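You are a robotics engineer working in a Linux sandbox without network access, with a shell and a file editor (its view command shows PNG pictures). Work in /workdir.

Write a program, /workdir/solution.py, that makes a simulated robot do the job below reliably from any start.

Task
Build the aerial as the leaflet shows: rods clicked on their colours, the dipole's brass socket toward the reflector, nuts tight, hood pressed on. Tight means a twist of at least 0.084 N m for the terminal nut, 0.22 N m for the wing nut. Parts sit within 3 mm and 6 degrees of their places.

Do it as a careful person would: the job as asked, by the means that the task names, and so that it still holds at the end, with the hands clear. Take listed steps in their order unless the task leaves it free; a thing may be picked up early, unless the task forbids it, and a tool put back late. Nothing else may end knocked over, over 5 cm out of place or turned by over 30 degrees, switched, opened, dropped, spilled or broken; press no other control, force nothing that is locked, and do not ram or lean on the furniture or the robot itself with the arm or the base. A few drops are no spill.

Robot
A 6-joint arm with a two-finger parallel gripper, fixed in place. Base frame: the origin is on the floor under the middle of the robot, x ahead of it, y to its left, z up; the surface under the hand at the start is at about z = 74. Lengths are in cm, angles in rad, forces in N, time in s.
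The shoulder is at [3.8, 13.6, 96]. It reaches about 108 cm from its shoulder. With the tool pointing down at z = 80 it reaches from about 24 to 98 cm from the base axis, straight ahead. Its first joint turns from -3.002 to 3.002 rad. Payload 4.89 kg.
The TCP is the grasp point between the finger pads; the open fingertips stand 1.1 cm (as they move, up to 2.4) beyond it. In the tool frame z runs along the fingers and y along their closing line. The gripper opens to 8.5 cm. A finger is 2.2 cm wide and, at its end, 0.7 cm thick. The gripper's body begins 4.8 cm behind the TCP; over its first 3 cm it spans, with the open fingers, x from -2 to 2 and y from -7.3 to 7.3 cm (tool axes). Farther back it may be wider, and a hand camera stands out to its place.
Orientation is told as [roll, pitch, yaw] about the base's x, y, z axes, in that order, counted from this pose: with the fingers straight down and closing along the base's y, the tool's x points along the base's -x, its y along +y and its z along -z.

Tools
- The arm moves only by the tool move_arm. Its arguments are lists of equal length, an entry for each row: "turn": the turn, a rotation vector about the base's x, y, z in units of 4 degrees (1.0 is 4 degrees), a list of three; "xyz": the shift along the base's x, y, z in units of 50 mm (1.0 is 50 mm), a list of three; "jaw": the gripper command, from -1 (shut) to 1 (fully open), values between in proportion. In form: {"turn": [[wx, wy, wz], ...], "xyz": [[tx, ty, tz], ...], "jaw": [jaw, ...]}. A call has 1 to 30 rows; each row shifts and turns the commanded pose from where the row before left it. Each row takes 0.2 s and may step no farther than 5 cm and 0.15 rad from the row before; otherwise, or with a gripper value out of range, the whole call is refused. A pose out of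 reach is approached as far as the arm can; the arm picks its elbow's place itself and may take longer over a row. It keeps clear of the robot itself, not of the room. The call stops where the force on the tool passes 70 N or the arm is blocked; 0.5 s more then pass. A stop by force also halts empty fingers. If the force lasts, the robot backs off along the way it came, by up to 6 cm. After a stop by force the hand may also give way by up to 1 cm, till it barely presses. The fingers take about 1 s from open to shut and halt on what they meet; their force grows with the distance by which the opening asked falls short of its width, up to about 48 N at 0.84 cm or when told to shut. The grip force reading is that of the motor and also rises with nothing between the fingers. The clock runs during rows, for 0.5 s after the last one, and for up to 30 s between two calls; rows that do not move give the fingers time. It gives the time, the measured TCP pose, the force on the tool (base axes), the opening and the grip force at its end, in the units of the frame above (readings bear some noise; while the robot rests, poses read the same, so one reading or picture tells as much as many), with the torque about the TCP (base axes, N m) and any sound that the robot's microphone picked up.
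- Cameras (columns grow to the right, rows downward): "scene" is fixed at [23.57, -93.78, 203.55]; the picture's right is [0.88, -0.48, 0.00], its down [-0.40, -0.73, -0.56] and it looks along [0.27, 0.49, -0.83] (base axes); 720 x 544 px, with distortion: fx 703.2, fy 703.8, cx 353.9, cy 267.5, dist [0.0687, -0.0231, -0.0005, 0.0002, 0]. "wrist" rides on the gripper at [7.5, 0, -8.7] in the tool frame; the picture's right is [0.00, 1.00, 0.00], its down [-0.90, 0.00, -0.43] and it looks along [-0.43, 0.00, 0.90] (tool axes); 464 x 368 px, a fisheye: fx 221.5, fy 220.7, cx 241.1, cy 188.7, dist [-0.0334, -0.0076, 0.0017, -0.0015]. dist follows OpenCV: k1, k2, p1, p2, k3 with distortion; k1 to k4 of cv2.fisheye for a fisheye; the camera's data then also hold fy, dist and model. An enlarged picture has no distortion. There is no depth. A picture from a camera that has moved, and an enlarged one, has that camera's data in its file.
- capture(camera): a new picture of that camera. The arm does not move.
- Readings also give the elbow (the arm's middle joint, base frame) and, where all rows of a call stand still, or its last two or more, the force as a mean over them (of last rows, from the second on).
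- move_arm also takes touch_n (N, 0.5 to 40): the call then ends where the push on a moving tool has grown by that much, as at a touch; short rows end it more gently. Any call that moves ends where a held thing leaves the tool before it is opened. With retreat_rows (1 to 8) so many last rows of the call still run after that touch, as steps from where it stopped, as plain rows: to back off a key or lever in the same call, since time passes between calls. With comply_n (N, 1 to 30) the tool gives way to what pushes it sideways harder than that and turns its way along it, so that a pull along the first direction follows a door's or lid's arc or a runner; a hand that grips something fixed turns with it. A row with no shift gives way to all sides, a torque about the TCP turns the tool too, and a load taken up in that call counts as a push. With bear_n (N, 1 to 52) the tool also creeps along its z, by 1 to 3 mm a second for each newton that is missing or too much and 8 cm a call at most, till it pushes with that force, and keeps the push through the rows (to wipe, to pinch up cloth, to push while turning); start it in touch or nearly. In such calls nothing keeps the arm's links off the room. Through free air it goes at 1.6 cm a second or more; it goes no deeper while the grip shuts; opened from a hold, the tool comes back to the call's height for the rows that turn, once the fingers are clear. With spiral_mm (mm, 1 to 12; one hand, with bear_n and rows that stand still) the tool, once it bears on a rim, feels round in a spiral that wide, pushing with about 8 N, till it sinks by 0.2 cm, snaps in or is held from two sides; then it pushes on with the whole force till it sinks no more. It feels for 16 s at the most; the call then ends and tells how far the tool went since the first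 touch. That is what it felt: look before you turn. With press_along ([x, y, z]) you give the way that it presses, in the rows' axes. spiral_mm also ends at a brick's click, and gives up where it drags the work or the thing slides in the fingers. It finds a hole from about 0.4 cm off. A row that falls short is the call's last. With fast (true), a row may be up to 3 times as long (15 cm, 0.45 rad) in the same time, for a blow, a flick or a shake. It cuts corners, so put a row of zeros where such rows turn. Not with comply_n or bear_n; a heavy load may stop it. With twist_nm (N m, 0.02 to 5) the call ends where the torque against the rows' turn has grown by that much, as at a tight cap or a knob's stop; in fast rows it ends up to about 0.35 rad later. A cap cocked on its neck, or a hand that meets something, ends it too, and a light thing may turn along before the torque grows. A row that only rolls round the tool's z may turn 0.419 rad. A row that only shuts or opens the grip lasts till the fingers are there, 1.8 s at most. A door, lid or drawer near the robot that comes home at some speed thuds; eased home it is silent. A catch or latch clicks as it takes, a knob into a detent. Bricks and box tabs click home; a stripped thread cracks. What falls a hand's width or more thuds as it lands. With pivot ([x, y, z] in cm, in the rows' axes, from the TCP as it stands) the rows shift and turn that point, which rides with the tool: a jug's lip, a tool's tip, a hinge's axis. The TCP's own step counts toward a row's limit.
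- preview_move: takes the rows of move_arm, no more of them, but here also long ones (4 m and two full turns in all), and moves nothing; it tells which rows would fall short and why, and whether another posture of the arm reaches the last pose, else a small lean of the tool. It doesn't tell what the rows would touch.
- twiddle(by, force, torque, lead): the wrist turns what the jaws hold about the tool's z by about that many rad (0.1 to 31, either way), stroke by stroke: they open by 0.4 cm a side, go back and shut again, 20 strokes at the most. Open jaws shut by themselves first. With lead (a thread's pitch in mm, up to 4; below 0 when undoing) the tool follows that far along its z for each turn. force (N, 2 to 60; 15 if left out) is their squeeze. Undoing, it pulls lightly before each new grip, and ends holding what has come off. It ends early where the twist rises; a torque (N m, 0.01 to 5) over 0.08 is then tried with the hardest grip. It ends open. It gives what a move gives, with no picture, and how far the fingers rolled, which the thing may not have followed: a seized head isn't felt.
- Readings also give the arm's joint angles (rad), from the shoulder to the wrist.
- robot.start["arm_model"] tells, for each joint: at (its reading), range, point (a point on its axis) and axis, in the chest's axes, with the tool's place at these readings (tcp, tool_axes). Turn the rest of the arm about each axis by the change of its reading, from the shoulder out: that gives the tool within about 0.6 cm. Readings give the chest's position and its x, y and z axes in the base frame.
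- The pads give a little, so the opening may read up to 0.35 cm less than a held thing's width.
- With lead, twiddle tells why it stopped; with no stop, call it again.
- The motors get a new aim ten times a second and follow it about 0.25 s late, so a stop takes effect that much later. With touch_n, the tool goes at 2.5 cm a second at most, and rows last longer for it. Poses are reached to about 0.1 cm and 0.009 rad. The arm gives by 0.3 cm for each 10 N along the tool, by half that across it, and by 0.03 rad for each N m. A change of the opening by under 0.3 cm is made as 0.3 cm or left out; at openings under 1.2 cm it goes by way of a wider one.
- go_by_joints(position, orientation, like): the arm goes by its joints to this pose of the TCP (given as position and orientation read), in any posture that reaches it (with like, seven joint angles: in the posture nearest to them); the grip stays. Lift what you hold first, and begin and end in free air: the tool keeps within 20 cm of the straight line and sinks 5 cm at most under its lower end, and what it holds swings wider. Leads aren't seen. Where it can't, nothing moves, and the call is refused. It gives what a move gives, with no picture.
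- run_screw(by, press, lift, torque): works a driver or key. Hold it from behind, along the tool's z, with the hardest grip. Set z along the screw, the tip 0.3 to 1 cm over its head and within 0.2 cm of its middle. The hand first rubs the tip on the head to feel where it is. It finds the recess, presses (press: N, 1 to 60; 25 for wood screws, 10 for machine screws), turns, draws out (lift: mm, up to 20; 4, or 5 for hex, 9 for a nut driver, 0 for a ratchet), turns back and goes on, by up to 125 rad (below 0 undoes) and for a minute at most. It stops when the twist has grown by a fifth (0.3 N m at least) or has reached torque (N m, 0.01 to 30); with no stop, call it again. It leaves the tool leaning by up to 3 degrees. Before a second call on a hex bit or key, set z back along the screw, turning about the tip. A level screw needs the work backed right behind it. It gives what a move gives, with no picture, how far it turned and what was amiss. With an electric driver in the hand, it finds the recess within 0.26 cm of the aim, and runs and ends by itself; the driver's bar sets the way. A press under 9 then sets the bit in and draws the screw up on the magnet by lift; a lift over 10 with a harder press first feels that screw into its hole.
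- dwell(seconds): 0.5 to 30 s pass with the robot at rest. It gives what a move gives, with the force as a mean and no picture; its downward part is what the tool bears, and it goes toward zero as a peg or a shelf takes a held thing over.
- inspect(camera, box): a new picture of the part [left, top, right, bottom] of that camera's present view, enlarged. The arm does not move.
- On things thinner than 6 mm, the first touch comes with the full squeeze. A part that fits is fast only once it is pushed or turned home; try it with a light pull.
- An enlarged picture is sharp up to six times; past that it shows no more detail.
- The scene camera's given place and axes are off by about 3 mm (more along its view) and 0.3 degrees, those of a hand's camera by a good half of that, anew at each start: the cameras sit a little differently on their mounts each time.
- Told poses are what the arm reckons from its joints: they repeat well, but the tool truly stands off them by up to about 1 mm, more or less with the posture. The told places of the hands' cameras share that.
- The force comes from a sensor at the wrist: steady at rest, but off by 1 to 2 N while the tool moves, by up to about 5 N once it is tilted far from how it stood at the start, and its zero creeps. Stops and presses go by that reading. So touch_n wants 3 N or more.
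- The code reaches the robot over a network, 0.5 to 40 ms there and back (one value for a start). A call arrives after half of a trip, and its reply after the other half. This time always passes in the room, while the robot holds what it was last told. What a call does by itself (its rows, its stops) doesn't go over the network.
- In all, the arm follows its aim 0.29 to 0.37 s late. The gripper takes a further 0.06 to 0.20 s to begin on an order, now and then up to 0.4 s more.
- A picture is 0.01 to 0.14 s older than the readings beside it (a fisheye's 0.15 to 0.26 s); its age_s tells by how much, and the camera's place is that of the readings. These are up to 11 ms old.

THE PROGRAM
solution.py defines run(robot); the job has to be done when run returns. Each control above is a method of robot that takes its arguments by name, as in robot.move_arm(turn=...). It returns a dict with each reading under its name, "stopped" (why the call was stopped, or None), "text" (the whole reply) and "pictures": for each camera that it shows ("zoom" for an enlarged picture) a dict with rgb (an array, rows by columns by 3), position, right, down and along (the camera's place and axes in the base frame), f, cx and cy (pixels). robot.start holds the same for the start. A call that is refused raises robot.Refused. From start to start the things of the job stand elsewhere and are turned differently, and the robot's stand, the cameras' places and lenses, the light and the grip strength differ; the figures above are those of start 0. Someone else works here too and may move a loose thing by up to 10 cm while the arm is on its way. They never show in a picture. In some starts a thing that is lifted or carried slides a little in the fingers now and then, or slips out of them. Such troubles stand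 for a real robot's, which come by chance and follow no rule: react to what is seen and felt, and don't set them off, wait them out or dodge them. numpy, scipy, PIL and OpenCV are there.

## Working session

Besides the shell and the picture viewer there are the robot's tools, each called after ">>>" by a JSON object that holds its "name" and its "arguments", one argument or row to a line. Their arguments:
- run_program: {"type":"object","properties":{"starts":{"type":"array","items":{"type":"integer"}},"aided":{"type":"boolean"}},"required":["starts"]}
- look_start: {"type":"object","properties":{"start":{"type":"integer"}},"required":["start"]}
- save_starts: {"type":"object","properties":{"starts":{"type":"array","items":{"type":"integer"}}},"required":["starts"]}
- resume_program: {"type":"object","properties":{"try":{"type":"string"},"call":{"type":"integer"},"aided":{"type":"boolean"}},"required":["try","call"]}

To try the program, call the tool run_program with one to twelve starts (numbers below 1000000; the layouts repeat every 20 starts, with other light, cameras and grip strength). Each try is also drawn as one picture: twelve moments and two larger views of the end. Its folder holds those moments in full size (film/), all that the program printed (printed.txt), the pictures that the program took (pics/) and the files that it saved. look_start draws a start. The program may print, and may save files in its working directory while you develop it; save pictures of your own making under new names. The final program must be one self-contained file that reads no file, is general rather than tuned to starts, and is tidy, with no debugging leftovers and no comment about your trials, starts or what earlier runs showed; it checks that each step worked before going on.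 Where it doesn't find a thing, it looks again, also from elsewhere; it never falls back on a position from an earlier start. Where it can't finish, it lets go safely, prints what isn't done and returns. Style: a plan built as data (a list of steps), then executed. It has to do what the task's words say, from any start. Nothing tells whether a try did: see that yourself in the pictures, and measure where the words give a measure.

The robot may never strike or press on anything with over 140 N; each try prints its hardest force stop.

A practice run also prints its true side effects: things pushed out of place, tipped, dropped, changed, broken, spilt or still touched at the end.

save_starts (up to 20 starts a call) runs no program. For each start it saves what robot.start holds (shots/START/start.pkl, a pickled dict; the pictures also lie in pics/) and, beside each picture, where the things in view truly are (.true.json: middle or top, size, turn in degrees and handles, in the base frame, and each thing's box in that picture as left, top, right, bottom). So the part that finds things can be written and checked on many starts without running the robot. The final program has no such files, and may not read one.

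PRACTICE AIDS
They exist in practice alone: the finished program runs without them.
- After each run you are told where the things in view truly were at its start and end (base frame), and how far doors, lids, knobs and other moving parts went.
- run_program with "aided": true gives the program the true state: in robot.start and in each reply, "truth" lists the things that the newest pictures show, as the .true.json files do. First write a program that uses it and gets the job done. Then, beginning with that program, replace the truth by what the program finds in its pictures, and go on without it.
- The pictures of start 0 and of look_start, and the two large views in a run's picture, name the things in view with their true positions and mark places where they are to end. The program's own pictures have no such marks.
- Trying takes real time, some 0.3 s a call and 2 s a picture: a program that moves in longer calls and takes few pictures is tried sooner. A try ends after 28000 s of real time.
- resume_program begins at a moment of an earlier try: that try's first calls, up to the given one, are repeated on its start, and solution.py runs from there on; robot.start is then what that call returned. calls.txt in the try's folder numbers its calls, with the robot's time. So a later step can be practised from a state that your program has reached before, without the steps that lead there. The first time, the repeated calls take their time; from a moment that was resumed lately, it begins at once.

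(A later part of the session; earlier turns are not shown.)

View /workdir/runs/114_start1092/film.png

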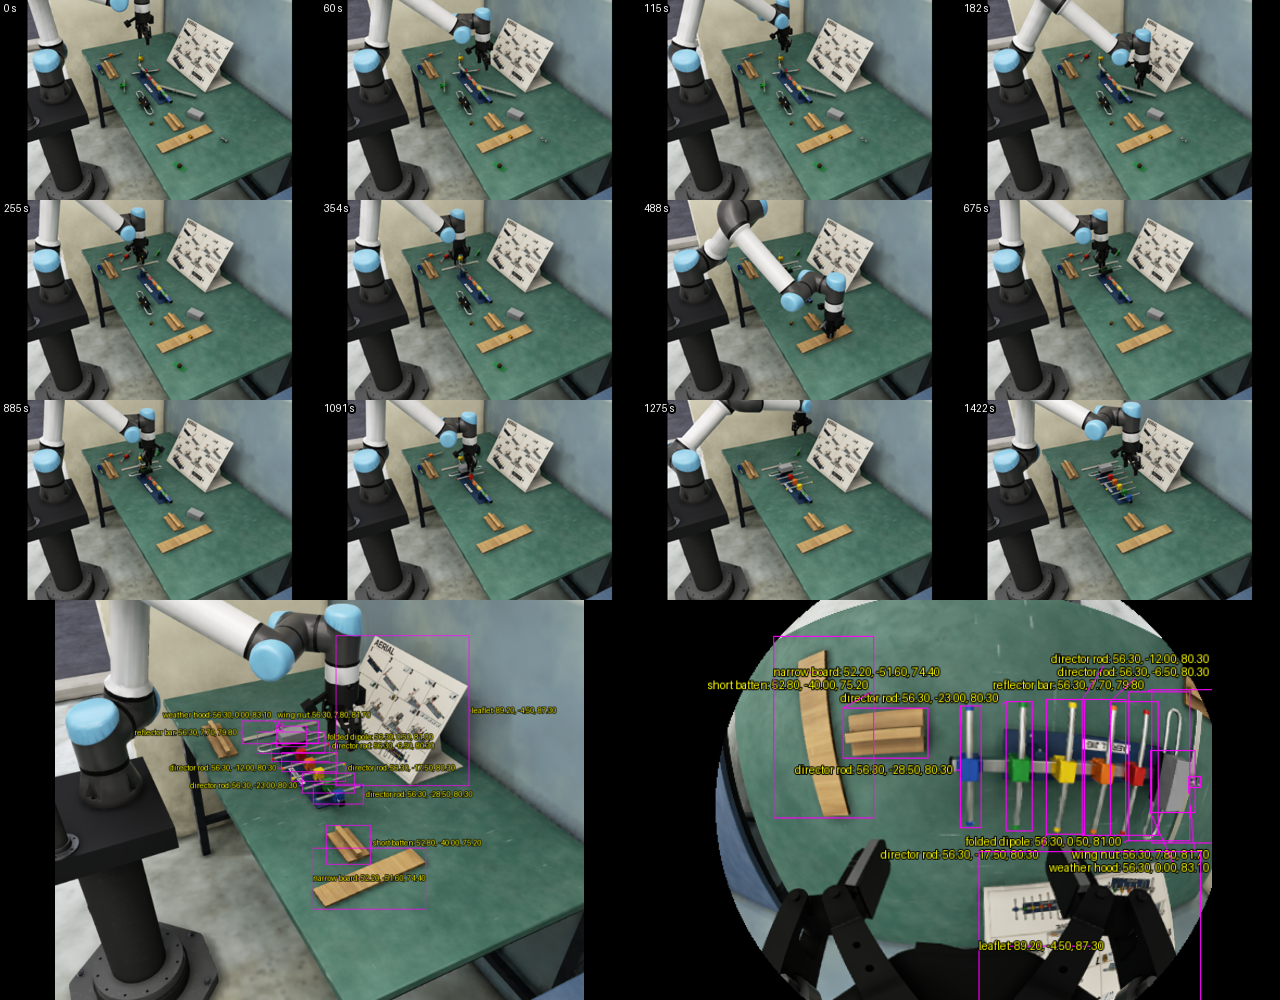

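View /workdir/runs/114_start1088/film.png

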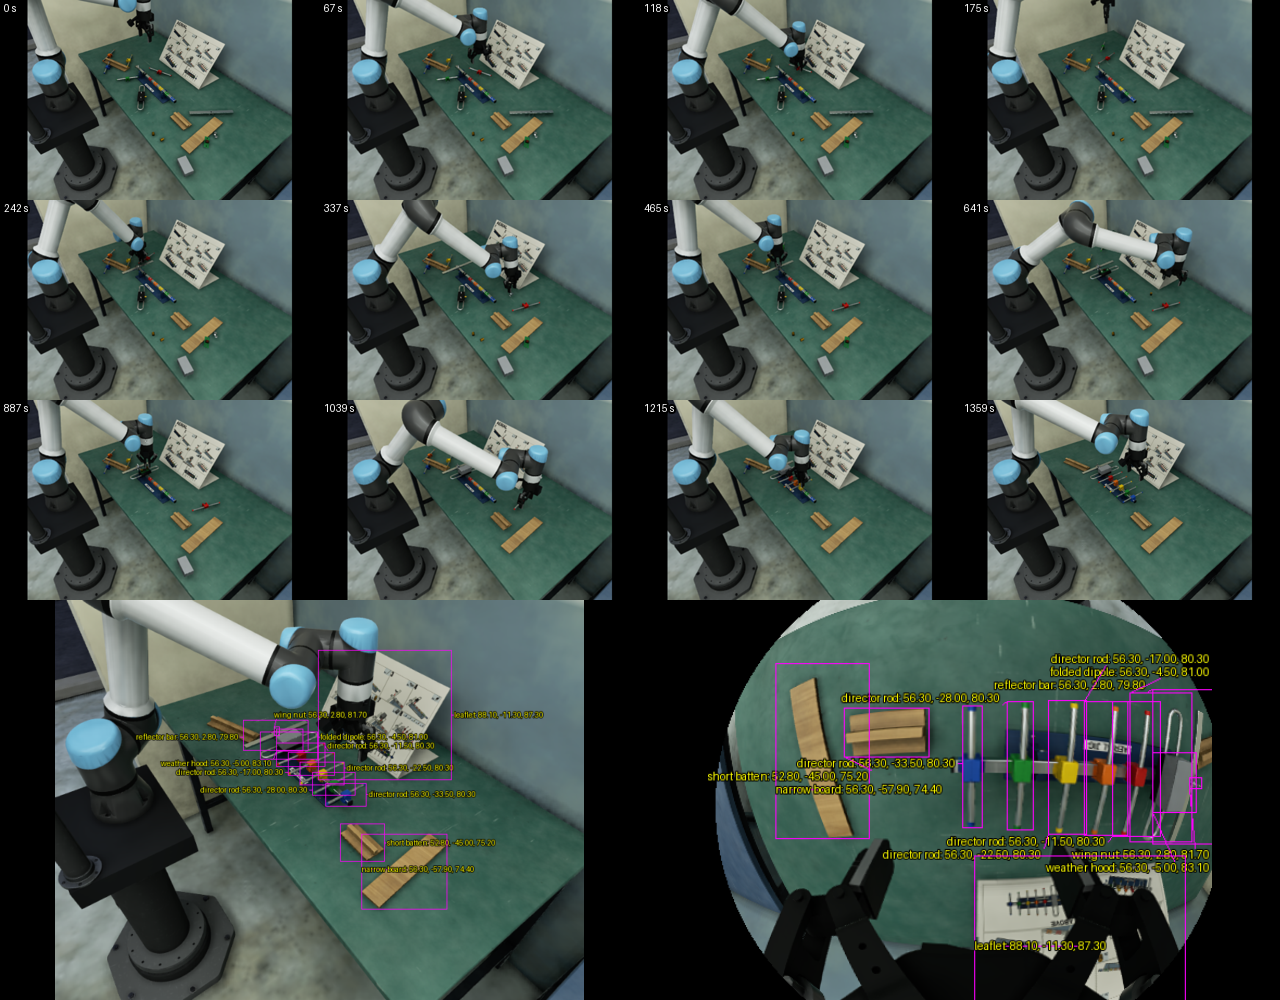

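```bash
cd /workdir; for d in runs/113_* runs/114_*; do echo "== $d"; cat $d/printed.txt; done; ls runs/114_start1092 runs/114_start1092/film; grep -n -i "twiddle" runs/114_start1092/calls.txt | head -30
```

```text
== runs/113_start1079
make_room, reflector: the green rod slipped out of the fingers
click_on, yellow rod: the yellow rod slipped out of the fingers
click_on, green rod: the green rod slipped out of the fingers
click_on, green rod: the green rod slipped out of the fingers
The aerial is built.
== runs/113_start1083
The aerial is built.
== runs/113_start1084
lay_on, reflector: the reflector slipped out of the fingers
The aerial is built.
== runs/113_start1085
click_on, orange rod: the orange rod slipped out of the fingers
click_on, orange rod: the orange rod slipped out of the fingers
The aerial is built.
== runs/113_start1086
click_on, orange rod: the orange rod does not go onto its seat
click_on, yellow rod: the yellow rod does not go onto its seat
The aerial is built.
== runs/113_start1087
The aerial is built.
== runs/114_start1088
screw_on, wing nut: the fingers did not close on the wing nut as they should
The aerial is built.
== runs/114_start1089
screw_on, wing nut: the wing nut has moved
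click_on, hood: the hood slipped out of the fingers
The aerial is built.
== runs/114_start1090
The aerial is built.
== runs/114_start1091
make_room, dipole: the yellow rod has moved
The aerial is built.
== runs/114_start1092
screw_on, first nut: the first nut slipped out of the fingers
screw_on, first nut: the first nut slipped out of the fingers
click_on, red rod: the red rod slipped out of the fingers
The aerial is built.
== runs/114_start1093
The aerial is built.
runs/114_start1092:
calls.txt
film
film.png
pics
printed.txt
solution.py

runs/114_start1092/film:
00_0s.png
01_60s.png
02_115s.png
03_182s.png
04_255s.png
05_354s.png
06_488s.png
07_675s.png
08_885s.png
09_1091s.png
10_1275s.png
11_1422s.png
```

```bash
cd /workdir; head -5 runs/114_start1092/calls.txt | cut -c1-300; echo; grep -n "twist" runs/114_start1092/calls.txt | cut -c1-260 | head -20; echo; grep -n -i "twist\|tight\|torque" solution.py | head -60
```

```text
1 1.8 s move_arm
2 3.2 s move_arm
3 3.2 s inspect
4 5.7 s move_arm
5 5.7 s inspect


359:        self.torque = np.array(reply["moment"], float)
712:        """Whether a path keeps the margin; near its ends it may be as tight as they are."""
1655:    costs += 4 * tightness(inside.max(1) - 0.3, 0.1) + lean_cost(tools)
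1672:def tightness(gaps, least):
1703:    costs[some] += 0.3 * tightness(headroom(T @ grips.tool[some], grips.width[some]) + 0.1, 0.08)
1756:        return tightness(gaps, 0.13) + tightness(self.room.arm_gap(tools) - 1.0, 0.2)
1903:        costs = 20 * tightness(free, 0.7) + 0.012 * np.linalg.norm(middles - thing.middle(), axis=1)
1937:            costs = self.reach_cost(starts) + tightness(room.arm_gap(starts), 1.2)
1938:            costs += tightness(room.hand_gap(paths, 0, skip).min(0), 0.15)
2166:# they drive and while they go back, the play before the nut follows, the fewest strokes and the twist to reach (N m).
2168:Drive = namedtuple("Drive", "first_tips tips shut loose play strokes twist")
2174:# Forces (N): the hardest press on a clip, and the sideways push from which a twist is not the nut's but a neighbour's.
2311:        """Takes a nut afresh and turns it, in small steps once it binds; returns the twists of these steps, sorted."""
2312:        arm, drive, twists = self.arm, DRIVES[nut.kind], [0.0] * 3
2316:        zero = arm.torque[2]
2318:        binds = (binds or not arm.roll_by(STROKE_END - arm.roll(), twist_nm=0.7 * drive.twist, loaded=True)
2319:                 or arm.torque[2] - zero > 0.6 * drive.twist)
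2320:        while binds and arm.roll() < ROLL_END and twists[-3] < drive.twist and np.hypot(*arm.force[:2]) < RUBBING:
2322:            bisect.insort(twists, arm.torque[2] - zero)
2325:        return twists
2327:    def tighten(self, nut):
2328:        """Drives a nut down its thread till three readings of one stroke show it tight."""
2329:        arm, drive, twists = self.arm, DRIVES[nut.kind], [0.0]
2335:            twists = self.stroke(nut, axis + tips * Z, twists[-1] > 0.6 * drive.twist)
2336:            if count >= drive.strokes and twists[-3] >= drive.twist:
2339:        if twists[-3] < drive.twist:
2340:            raise Setback("the %s does not come tight" % nut.name)
2348:        self.tighten(nut)
```

```bash
cd /workdir; sed -n 2160,2393p solution.py
```

```text
ASTRAY = 0.6

# The parts that nothing guides along the boom while they are let down.
STRADDLING = ["dipole", *(colour + " rod" for colour in ROD_LENGTHS)]

# How the fingers drive a nut: the height of their tips above its seat at the first stroke and at the last, their opening while
# they drive and while they go back, the play before the nut follows, the fewest strokes and the twist to reach (N m).
# They work the wing nut as a fork round its hub.
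Drive = namedtuple("Drive", "first_tips tips shut loose play strokes twist")
DRIVES = {"wing nut": Drive(0.5, 0.37, 1.7, 4.7, 0.49, 1, 0.33), "nut": Drive(1.7, 1.36, 0.4, 2.3, 1.2, 8, 0.11)}

# Readings of the last joint: the highest from which a nut's first turn fits in, where strokes end, and where a binding one may.
THREAD_START, STROKE_END, ROLL_END = -0.3, 1.9, 2.75

# Forces (N): the hardest press on a clip, and the sideways push from which a twist is not the nut's but a neighbour's.
HARDEST_PRESS, RUBBING = 56, 10


class Builder:
    """The steps of the job. Each checks its result, and raises Setback if it has to be tried anew."""

    def __init__(self, robot):
        kinds = {"first nut": "nut", "second nut": "nut"}
        self.things = {name: Thing(name, kinds.get(name)) for name in THINGS}
        self.room = Room(Linkage(robot.start), self.things)
        self.arm = Arm(robot, self.room)
        self.eyes, self.planner = Eyes(robot, self.arm, self.room), Planner(self.room)
        self.hands = Hands(self.arm, self.eyes, self.planner)

    def find(self, jig):
        """Surveys the bench and measures the jig."""
        views = self.eyes.begin()
        if jig.pose is None or self.things["leaflet"].pose is None:
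            raise Setback("the jig or the leaflet is not to be seen")
        self.eyes.calibrate(views)
        jig.built = True
        for name in SEATS:
            if self.things[name].pose is None or self.things[name].shape.radius < 2.5:
                self.eyes.locate(self.things[name])

    def take_stock(self, part):
        """Looks over the bench if any other part has been lost sight of, so that nothing is set down on that one."""
        if any(self.things[name].pose is None for name in SEATS if name != part.name):
            self.eyes.survey(of_site=False)

    def covered_by(self, element):
        """The loose parts on the aerial's site that an element would make hard to get at."""
        place = carry(self.room.seat_of(element), element.shape.outline)
        outlines = {t: carry(t.pose, t.shape.outline) for t in self.room.others(element) if t.name in SEATS and not t.built}
        return [t for t, outline in outlines.items()
                if self.room.off_site(outline).min() < 0.5 and cdist(outline[:, :2], place[:, :2]).min() < 8]

    def make_room(self, element):
        """Takes away the parts that an element would cover."""
        self.take_stock(element)
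        for _ in SEATS:
            for part in self.covered_by(element)[:1]:
                self.eyes.locate(part)
                self.hands.put_aside(part)

    def offset(self, seat):
        """Where the load stands, seen from a seat."""
        return (inv(seat) @ self.arm.tool @ self.arm.load.hold)[:3, 3]

    def bring(self, part):
        """Fetches a part and lets it down on its seat till it is caught there; returns the seat turned to suit."""
        arm, (entry, caught, missed) = self.arm, HEIGHTS[part.kind]
        self.take_stock(part)
        seat = self.hands.fetch(part, self.room.seat_of(part))
        if part.kind in DRIVES:
            seat = seat @ pose(axes=rot(max(arm.roll(self.hands.tool_for(seat)) - THREAD_START + 0.05, 0) * Z))
        self.hands.hover(seat, entry + 0.4)
        ways, aim = np.array([part.kind not in STRADDLING, 1, 0]), seat
        for _ in range(4):
            arm.move(self.hands.tool_for(aim, -0.05), step=0.2, touch_n=5, loaded=True)
            arm.check_load()
            *aside, height = self.offset(seat)
            if height < missed or np.hypot(*aside) > ASTRAY:
                break
            if height < caught:
                return seat
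            arm.move(arm.aim, rest=9, bear_n=8, spiral_mm=4, press_along=[0, 0, -1])
            arm.check_load()
            if self.offset(seat)[2] < missed:
                break
            aim = seat @ pose(self.offset(seat) * ways)
            arm.move(self.hands.tool_for(aim, self.offset(seat)[2] + 0.25), loaded=True)
        raise Setback("the %s does not go onto its seat" % part.name)

    def lay_on(self, part):
        """Leaves a part lying in its seat. A leaning hand sees that poorly, so the part is then measured from above."""
        self.hands.let_go(self.bring(part))
        check = self.eyes.still_there if self.arm.aim[2, 2] < -0.9 else self.eyes.measures_true
        if not check(part):
            raise Setback("the %s does not stay in its seat" % part.name)
        part.built = True

    def click_on(self, part):
        """Lays a part in its seat and presses on its middle with the shut fingers, harder and harder till it snaps."""
        arm = self.arm
        if not part.built:
            arm.heard = ""
            self.lay_on(part)
        upright = rot(swing_onto(arm.aim[:3, 2], -Z)) @ arm.aim[:3, :3]
        above = pose(part.pose[:3, 3] + (part.shape.high[2] + fingertip(0) + 1.0) * Z, upright)
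        arm.set_jaws(0)
        arm.travel(above)
        arm.move(shifted(above, -2.4 * Z), step=0.2, touch_n=3, loaded=True)
        for _ in range(14):
            if "snap" not in arm.heard and arm.force[2] < HARDEST_PRESS:
                arm.move(shifted(arm.aim, -0.2 * Z), rest=1, loaded=True)
        arm.move(shifted(above, 1.5 * Z), step=1.5)
        if arm.heard.rfind("snap") <= arm.heard.rfind("pop"):
            part.built = False
            raise Setback("the %s does not click" % part.name)

    def regain(self, nut):
        """Feels whether a nut sits on its stud already, as it may after a setback, and if so grips it there."""
        arm, drive, place = self.arm, DRIVES[nut.kind], self.room.seat_of(nut)[:3, 3]
        tools = twins("nut", pose(place + (drive.tips + fingertip(drive.shut)) * Z, TOOL_DOWN))
        tool = tools[self.planner.reach_cost(tools).argmin()]
        nut.pose, nut.built = None, False
        arm.spread()
        arm.set_jaws(drive.loose, 3)
        arm.travel(shifted(tool, 3.5 * Z))
        if arm.move(tool, step=0.5, touch_n=5) and arm.set_jaws(0.4, 5) > 0.9:
            axes = tool[:3, :3] @ TOOL_DOWN @ rot((arm.opening > 2.5) * np.pi / 2 * Z)
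            arm.load, arm.gripped = Load(nut, inv(arm.tool) @ pose(place + HEIGHTS[nut.kind][1] * Z, axes)), arm.opening
        else:
            arm.set_jaws(drive.loose)
            arm.move(shifted(tool, 3.5 * Z))

    def start_thread(self, nut):
        """Turns a nut on its stud under a light push till the thread holds it against a light pull."""
        arm = self.arm
        for _ in range(3):
            arm.roll_by(min(THREAD_START - arm.roll(), 0), 0.2, loaded=True)
            arm.check_load()
            arm.roll_by(STROKE_END - THREAD_START, 0.15, bear_n=4)
            arm.check_load()
            bearing = arm.tool
            arm.move(shifted(bearing, 0.5 * Z), step=0.17, rest=1, loaded=True)
            arm.check_load()
            held = arm.tool[2, 3] - bearing[2, 3] < 0.18
            arm.move(shifted(bearing, 0.1 * Z), step=0.2, loaded=True)
            if held:
                nut.pose, nut.built, arm.load = pose(self.room.seat_of(nut)[:3, 3], (bearing @ arm.load.hold)[:3, :3]), True, None
                return
        raise Setback("the thread does not take the %s" % nut.name)

    def stroke(self, nut, centre, binds):
        """Takes a nut afresh and turns it, in small steps once it binds; returns the twists of these steps, sorted."""
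        arm, drive, twists = self.arm, DRIVES[nut.kind], [0.0] * 3
        arm.move(pose(centre, arm.aim[:3, :3]))
        square = arm.roll() - np.arctan2(*(inv(nut.pose) @ arm.aim)[:2, 1])
        arm.roll_by((square + ROLL_END) % np.pi - ROLL_END - arm.roll(), rest=2)
        zero = arm.torque[2]
        arm.set_jaws(drive.shut)
        binds = (binds or not arm.roll_by(STROKE_END - arm.roll(), twist_nm=0.7 * drive.twist, loaded=True)
                 or arm.torque[2] - zero > 0.6 * drive.twist)
        while binds and arm.roll() < ROLL_END and twists[-3] < drive.twist and np.hypot(*arm.force[:2]) < RUBBING:
            arm.move(pose(centre, arm.aim[:3, :3] @ rot(0.1 * Z)), rest=1, loaded=True)
            bisect.insort(twists, arm.torque[2] - zero)
        nut.pose = pose(nut.pose[:3, 3], rot(drive.play * Z) @ arm.aim[:3, :3] @ TOOL_DOWN)
        arm.set_jaws(drive.loose)
        return twists

    def tighten(self, nut):
        """Drives a nut down its thread till three readings of one stroke show it tight."""
        arm, drive, twists = self.arm, DRIVES[nut.kind], [0.0]
        axis = np.r_[arm.tool[:2, 3], nut.pose[2, 3] + fingertip(drive.shut)]
        arm.set_jaws(drive.loose)
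        arm.move(arm.aim, rest=1)
        for count in range(1, 21):
            tips = np.interp(count, (1, 8), (drive.first_tips, drive.tips))
            twists = self.stroke(nut, axis + tips * Z, twists[-1] > 0.6 * drive.twist)
            if count >= drive.strokes and twists[-3] >= drive.twist:
                break
        arm.move(shifted(arm.aim, 3.5 * Z), step=1.2)
        if twists[-3] < drive.twist:
            raise Setback("the %s does not come tight" % nut.name)

    def screw_on(self, nut):
        if nut.built or nut.pose is None:
            self.regain(nut)
        if not self.arm.load:
            self.bring(nut)
        self.start_thread(nut)
        self.tighten(nut)

    def withdraw(self, jig):
        self.arm.spread()
        self.arm.travel(self.room.raised(self.arm.aim, 22, FULL_OPENING, None))


# ---------------------------------------------------------------- the plan

PLAN_OF_WORK = [
    (Builder.find, "jig"),
    (Builder.make_room, "reflector"),
    (Builder.lay_on, "reflector"),
    (Builder.screw_on, "wing nut"),
    (Builder.make_room, "dipole"),
    (Builder.click_on, "dipole"),
    (Builder.lay_on, "balun"),
    (Builder.screw_on, "first nut"),
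    (Builder.screw_on, "second nut"),
    (Builder.click_on, "hood"),
    *((action, colour + " rod") for colour in ROD_LENGTHS for action in (Builder.make_room, Builder.click_on)),
    (Builder.withdraw, "jig"),
]
ATTEMPTS = 16


def attempt(robot, builder, action, name):
    """Carries out a step, trying anew after a setback; tells whether it was done."""
    for _ in range(ATTEMPTS):
        try:
            builder.hands.free()
            action(builder, builder.things[name])
            return True
        except (Setback, robot.Refused) as trouble:
            print("%s, %s: %s" % (action.__name__, name, trouble))
    return False


def run(robot):
    builder = Builder(robot)
    for index, (action, name) in enumerate(PLAN_OF_WORK):
        if not attempt(robot, builder, action, name):
            print("Not done:", "; ".join("%s, %s" % (a.__name__, n) for a, n in PLAN_OF_WORK[index:-1]))
            attempt(robot, builder, *PLAN_OF_WORK[-1])
            return
    print("The aerial is built.")
```

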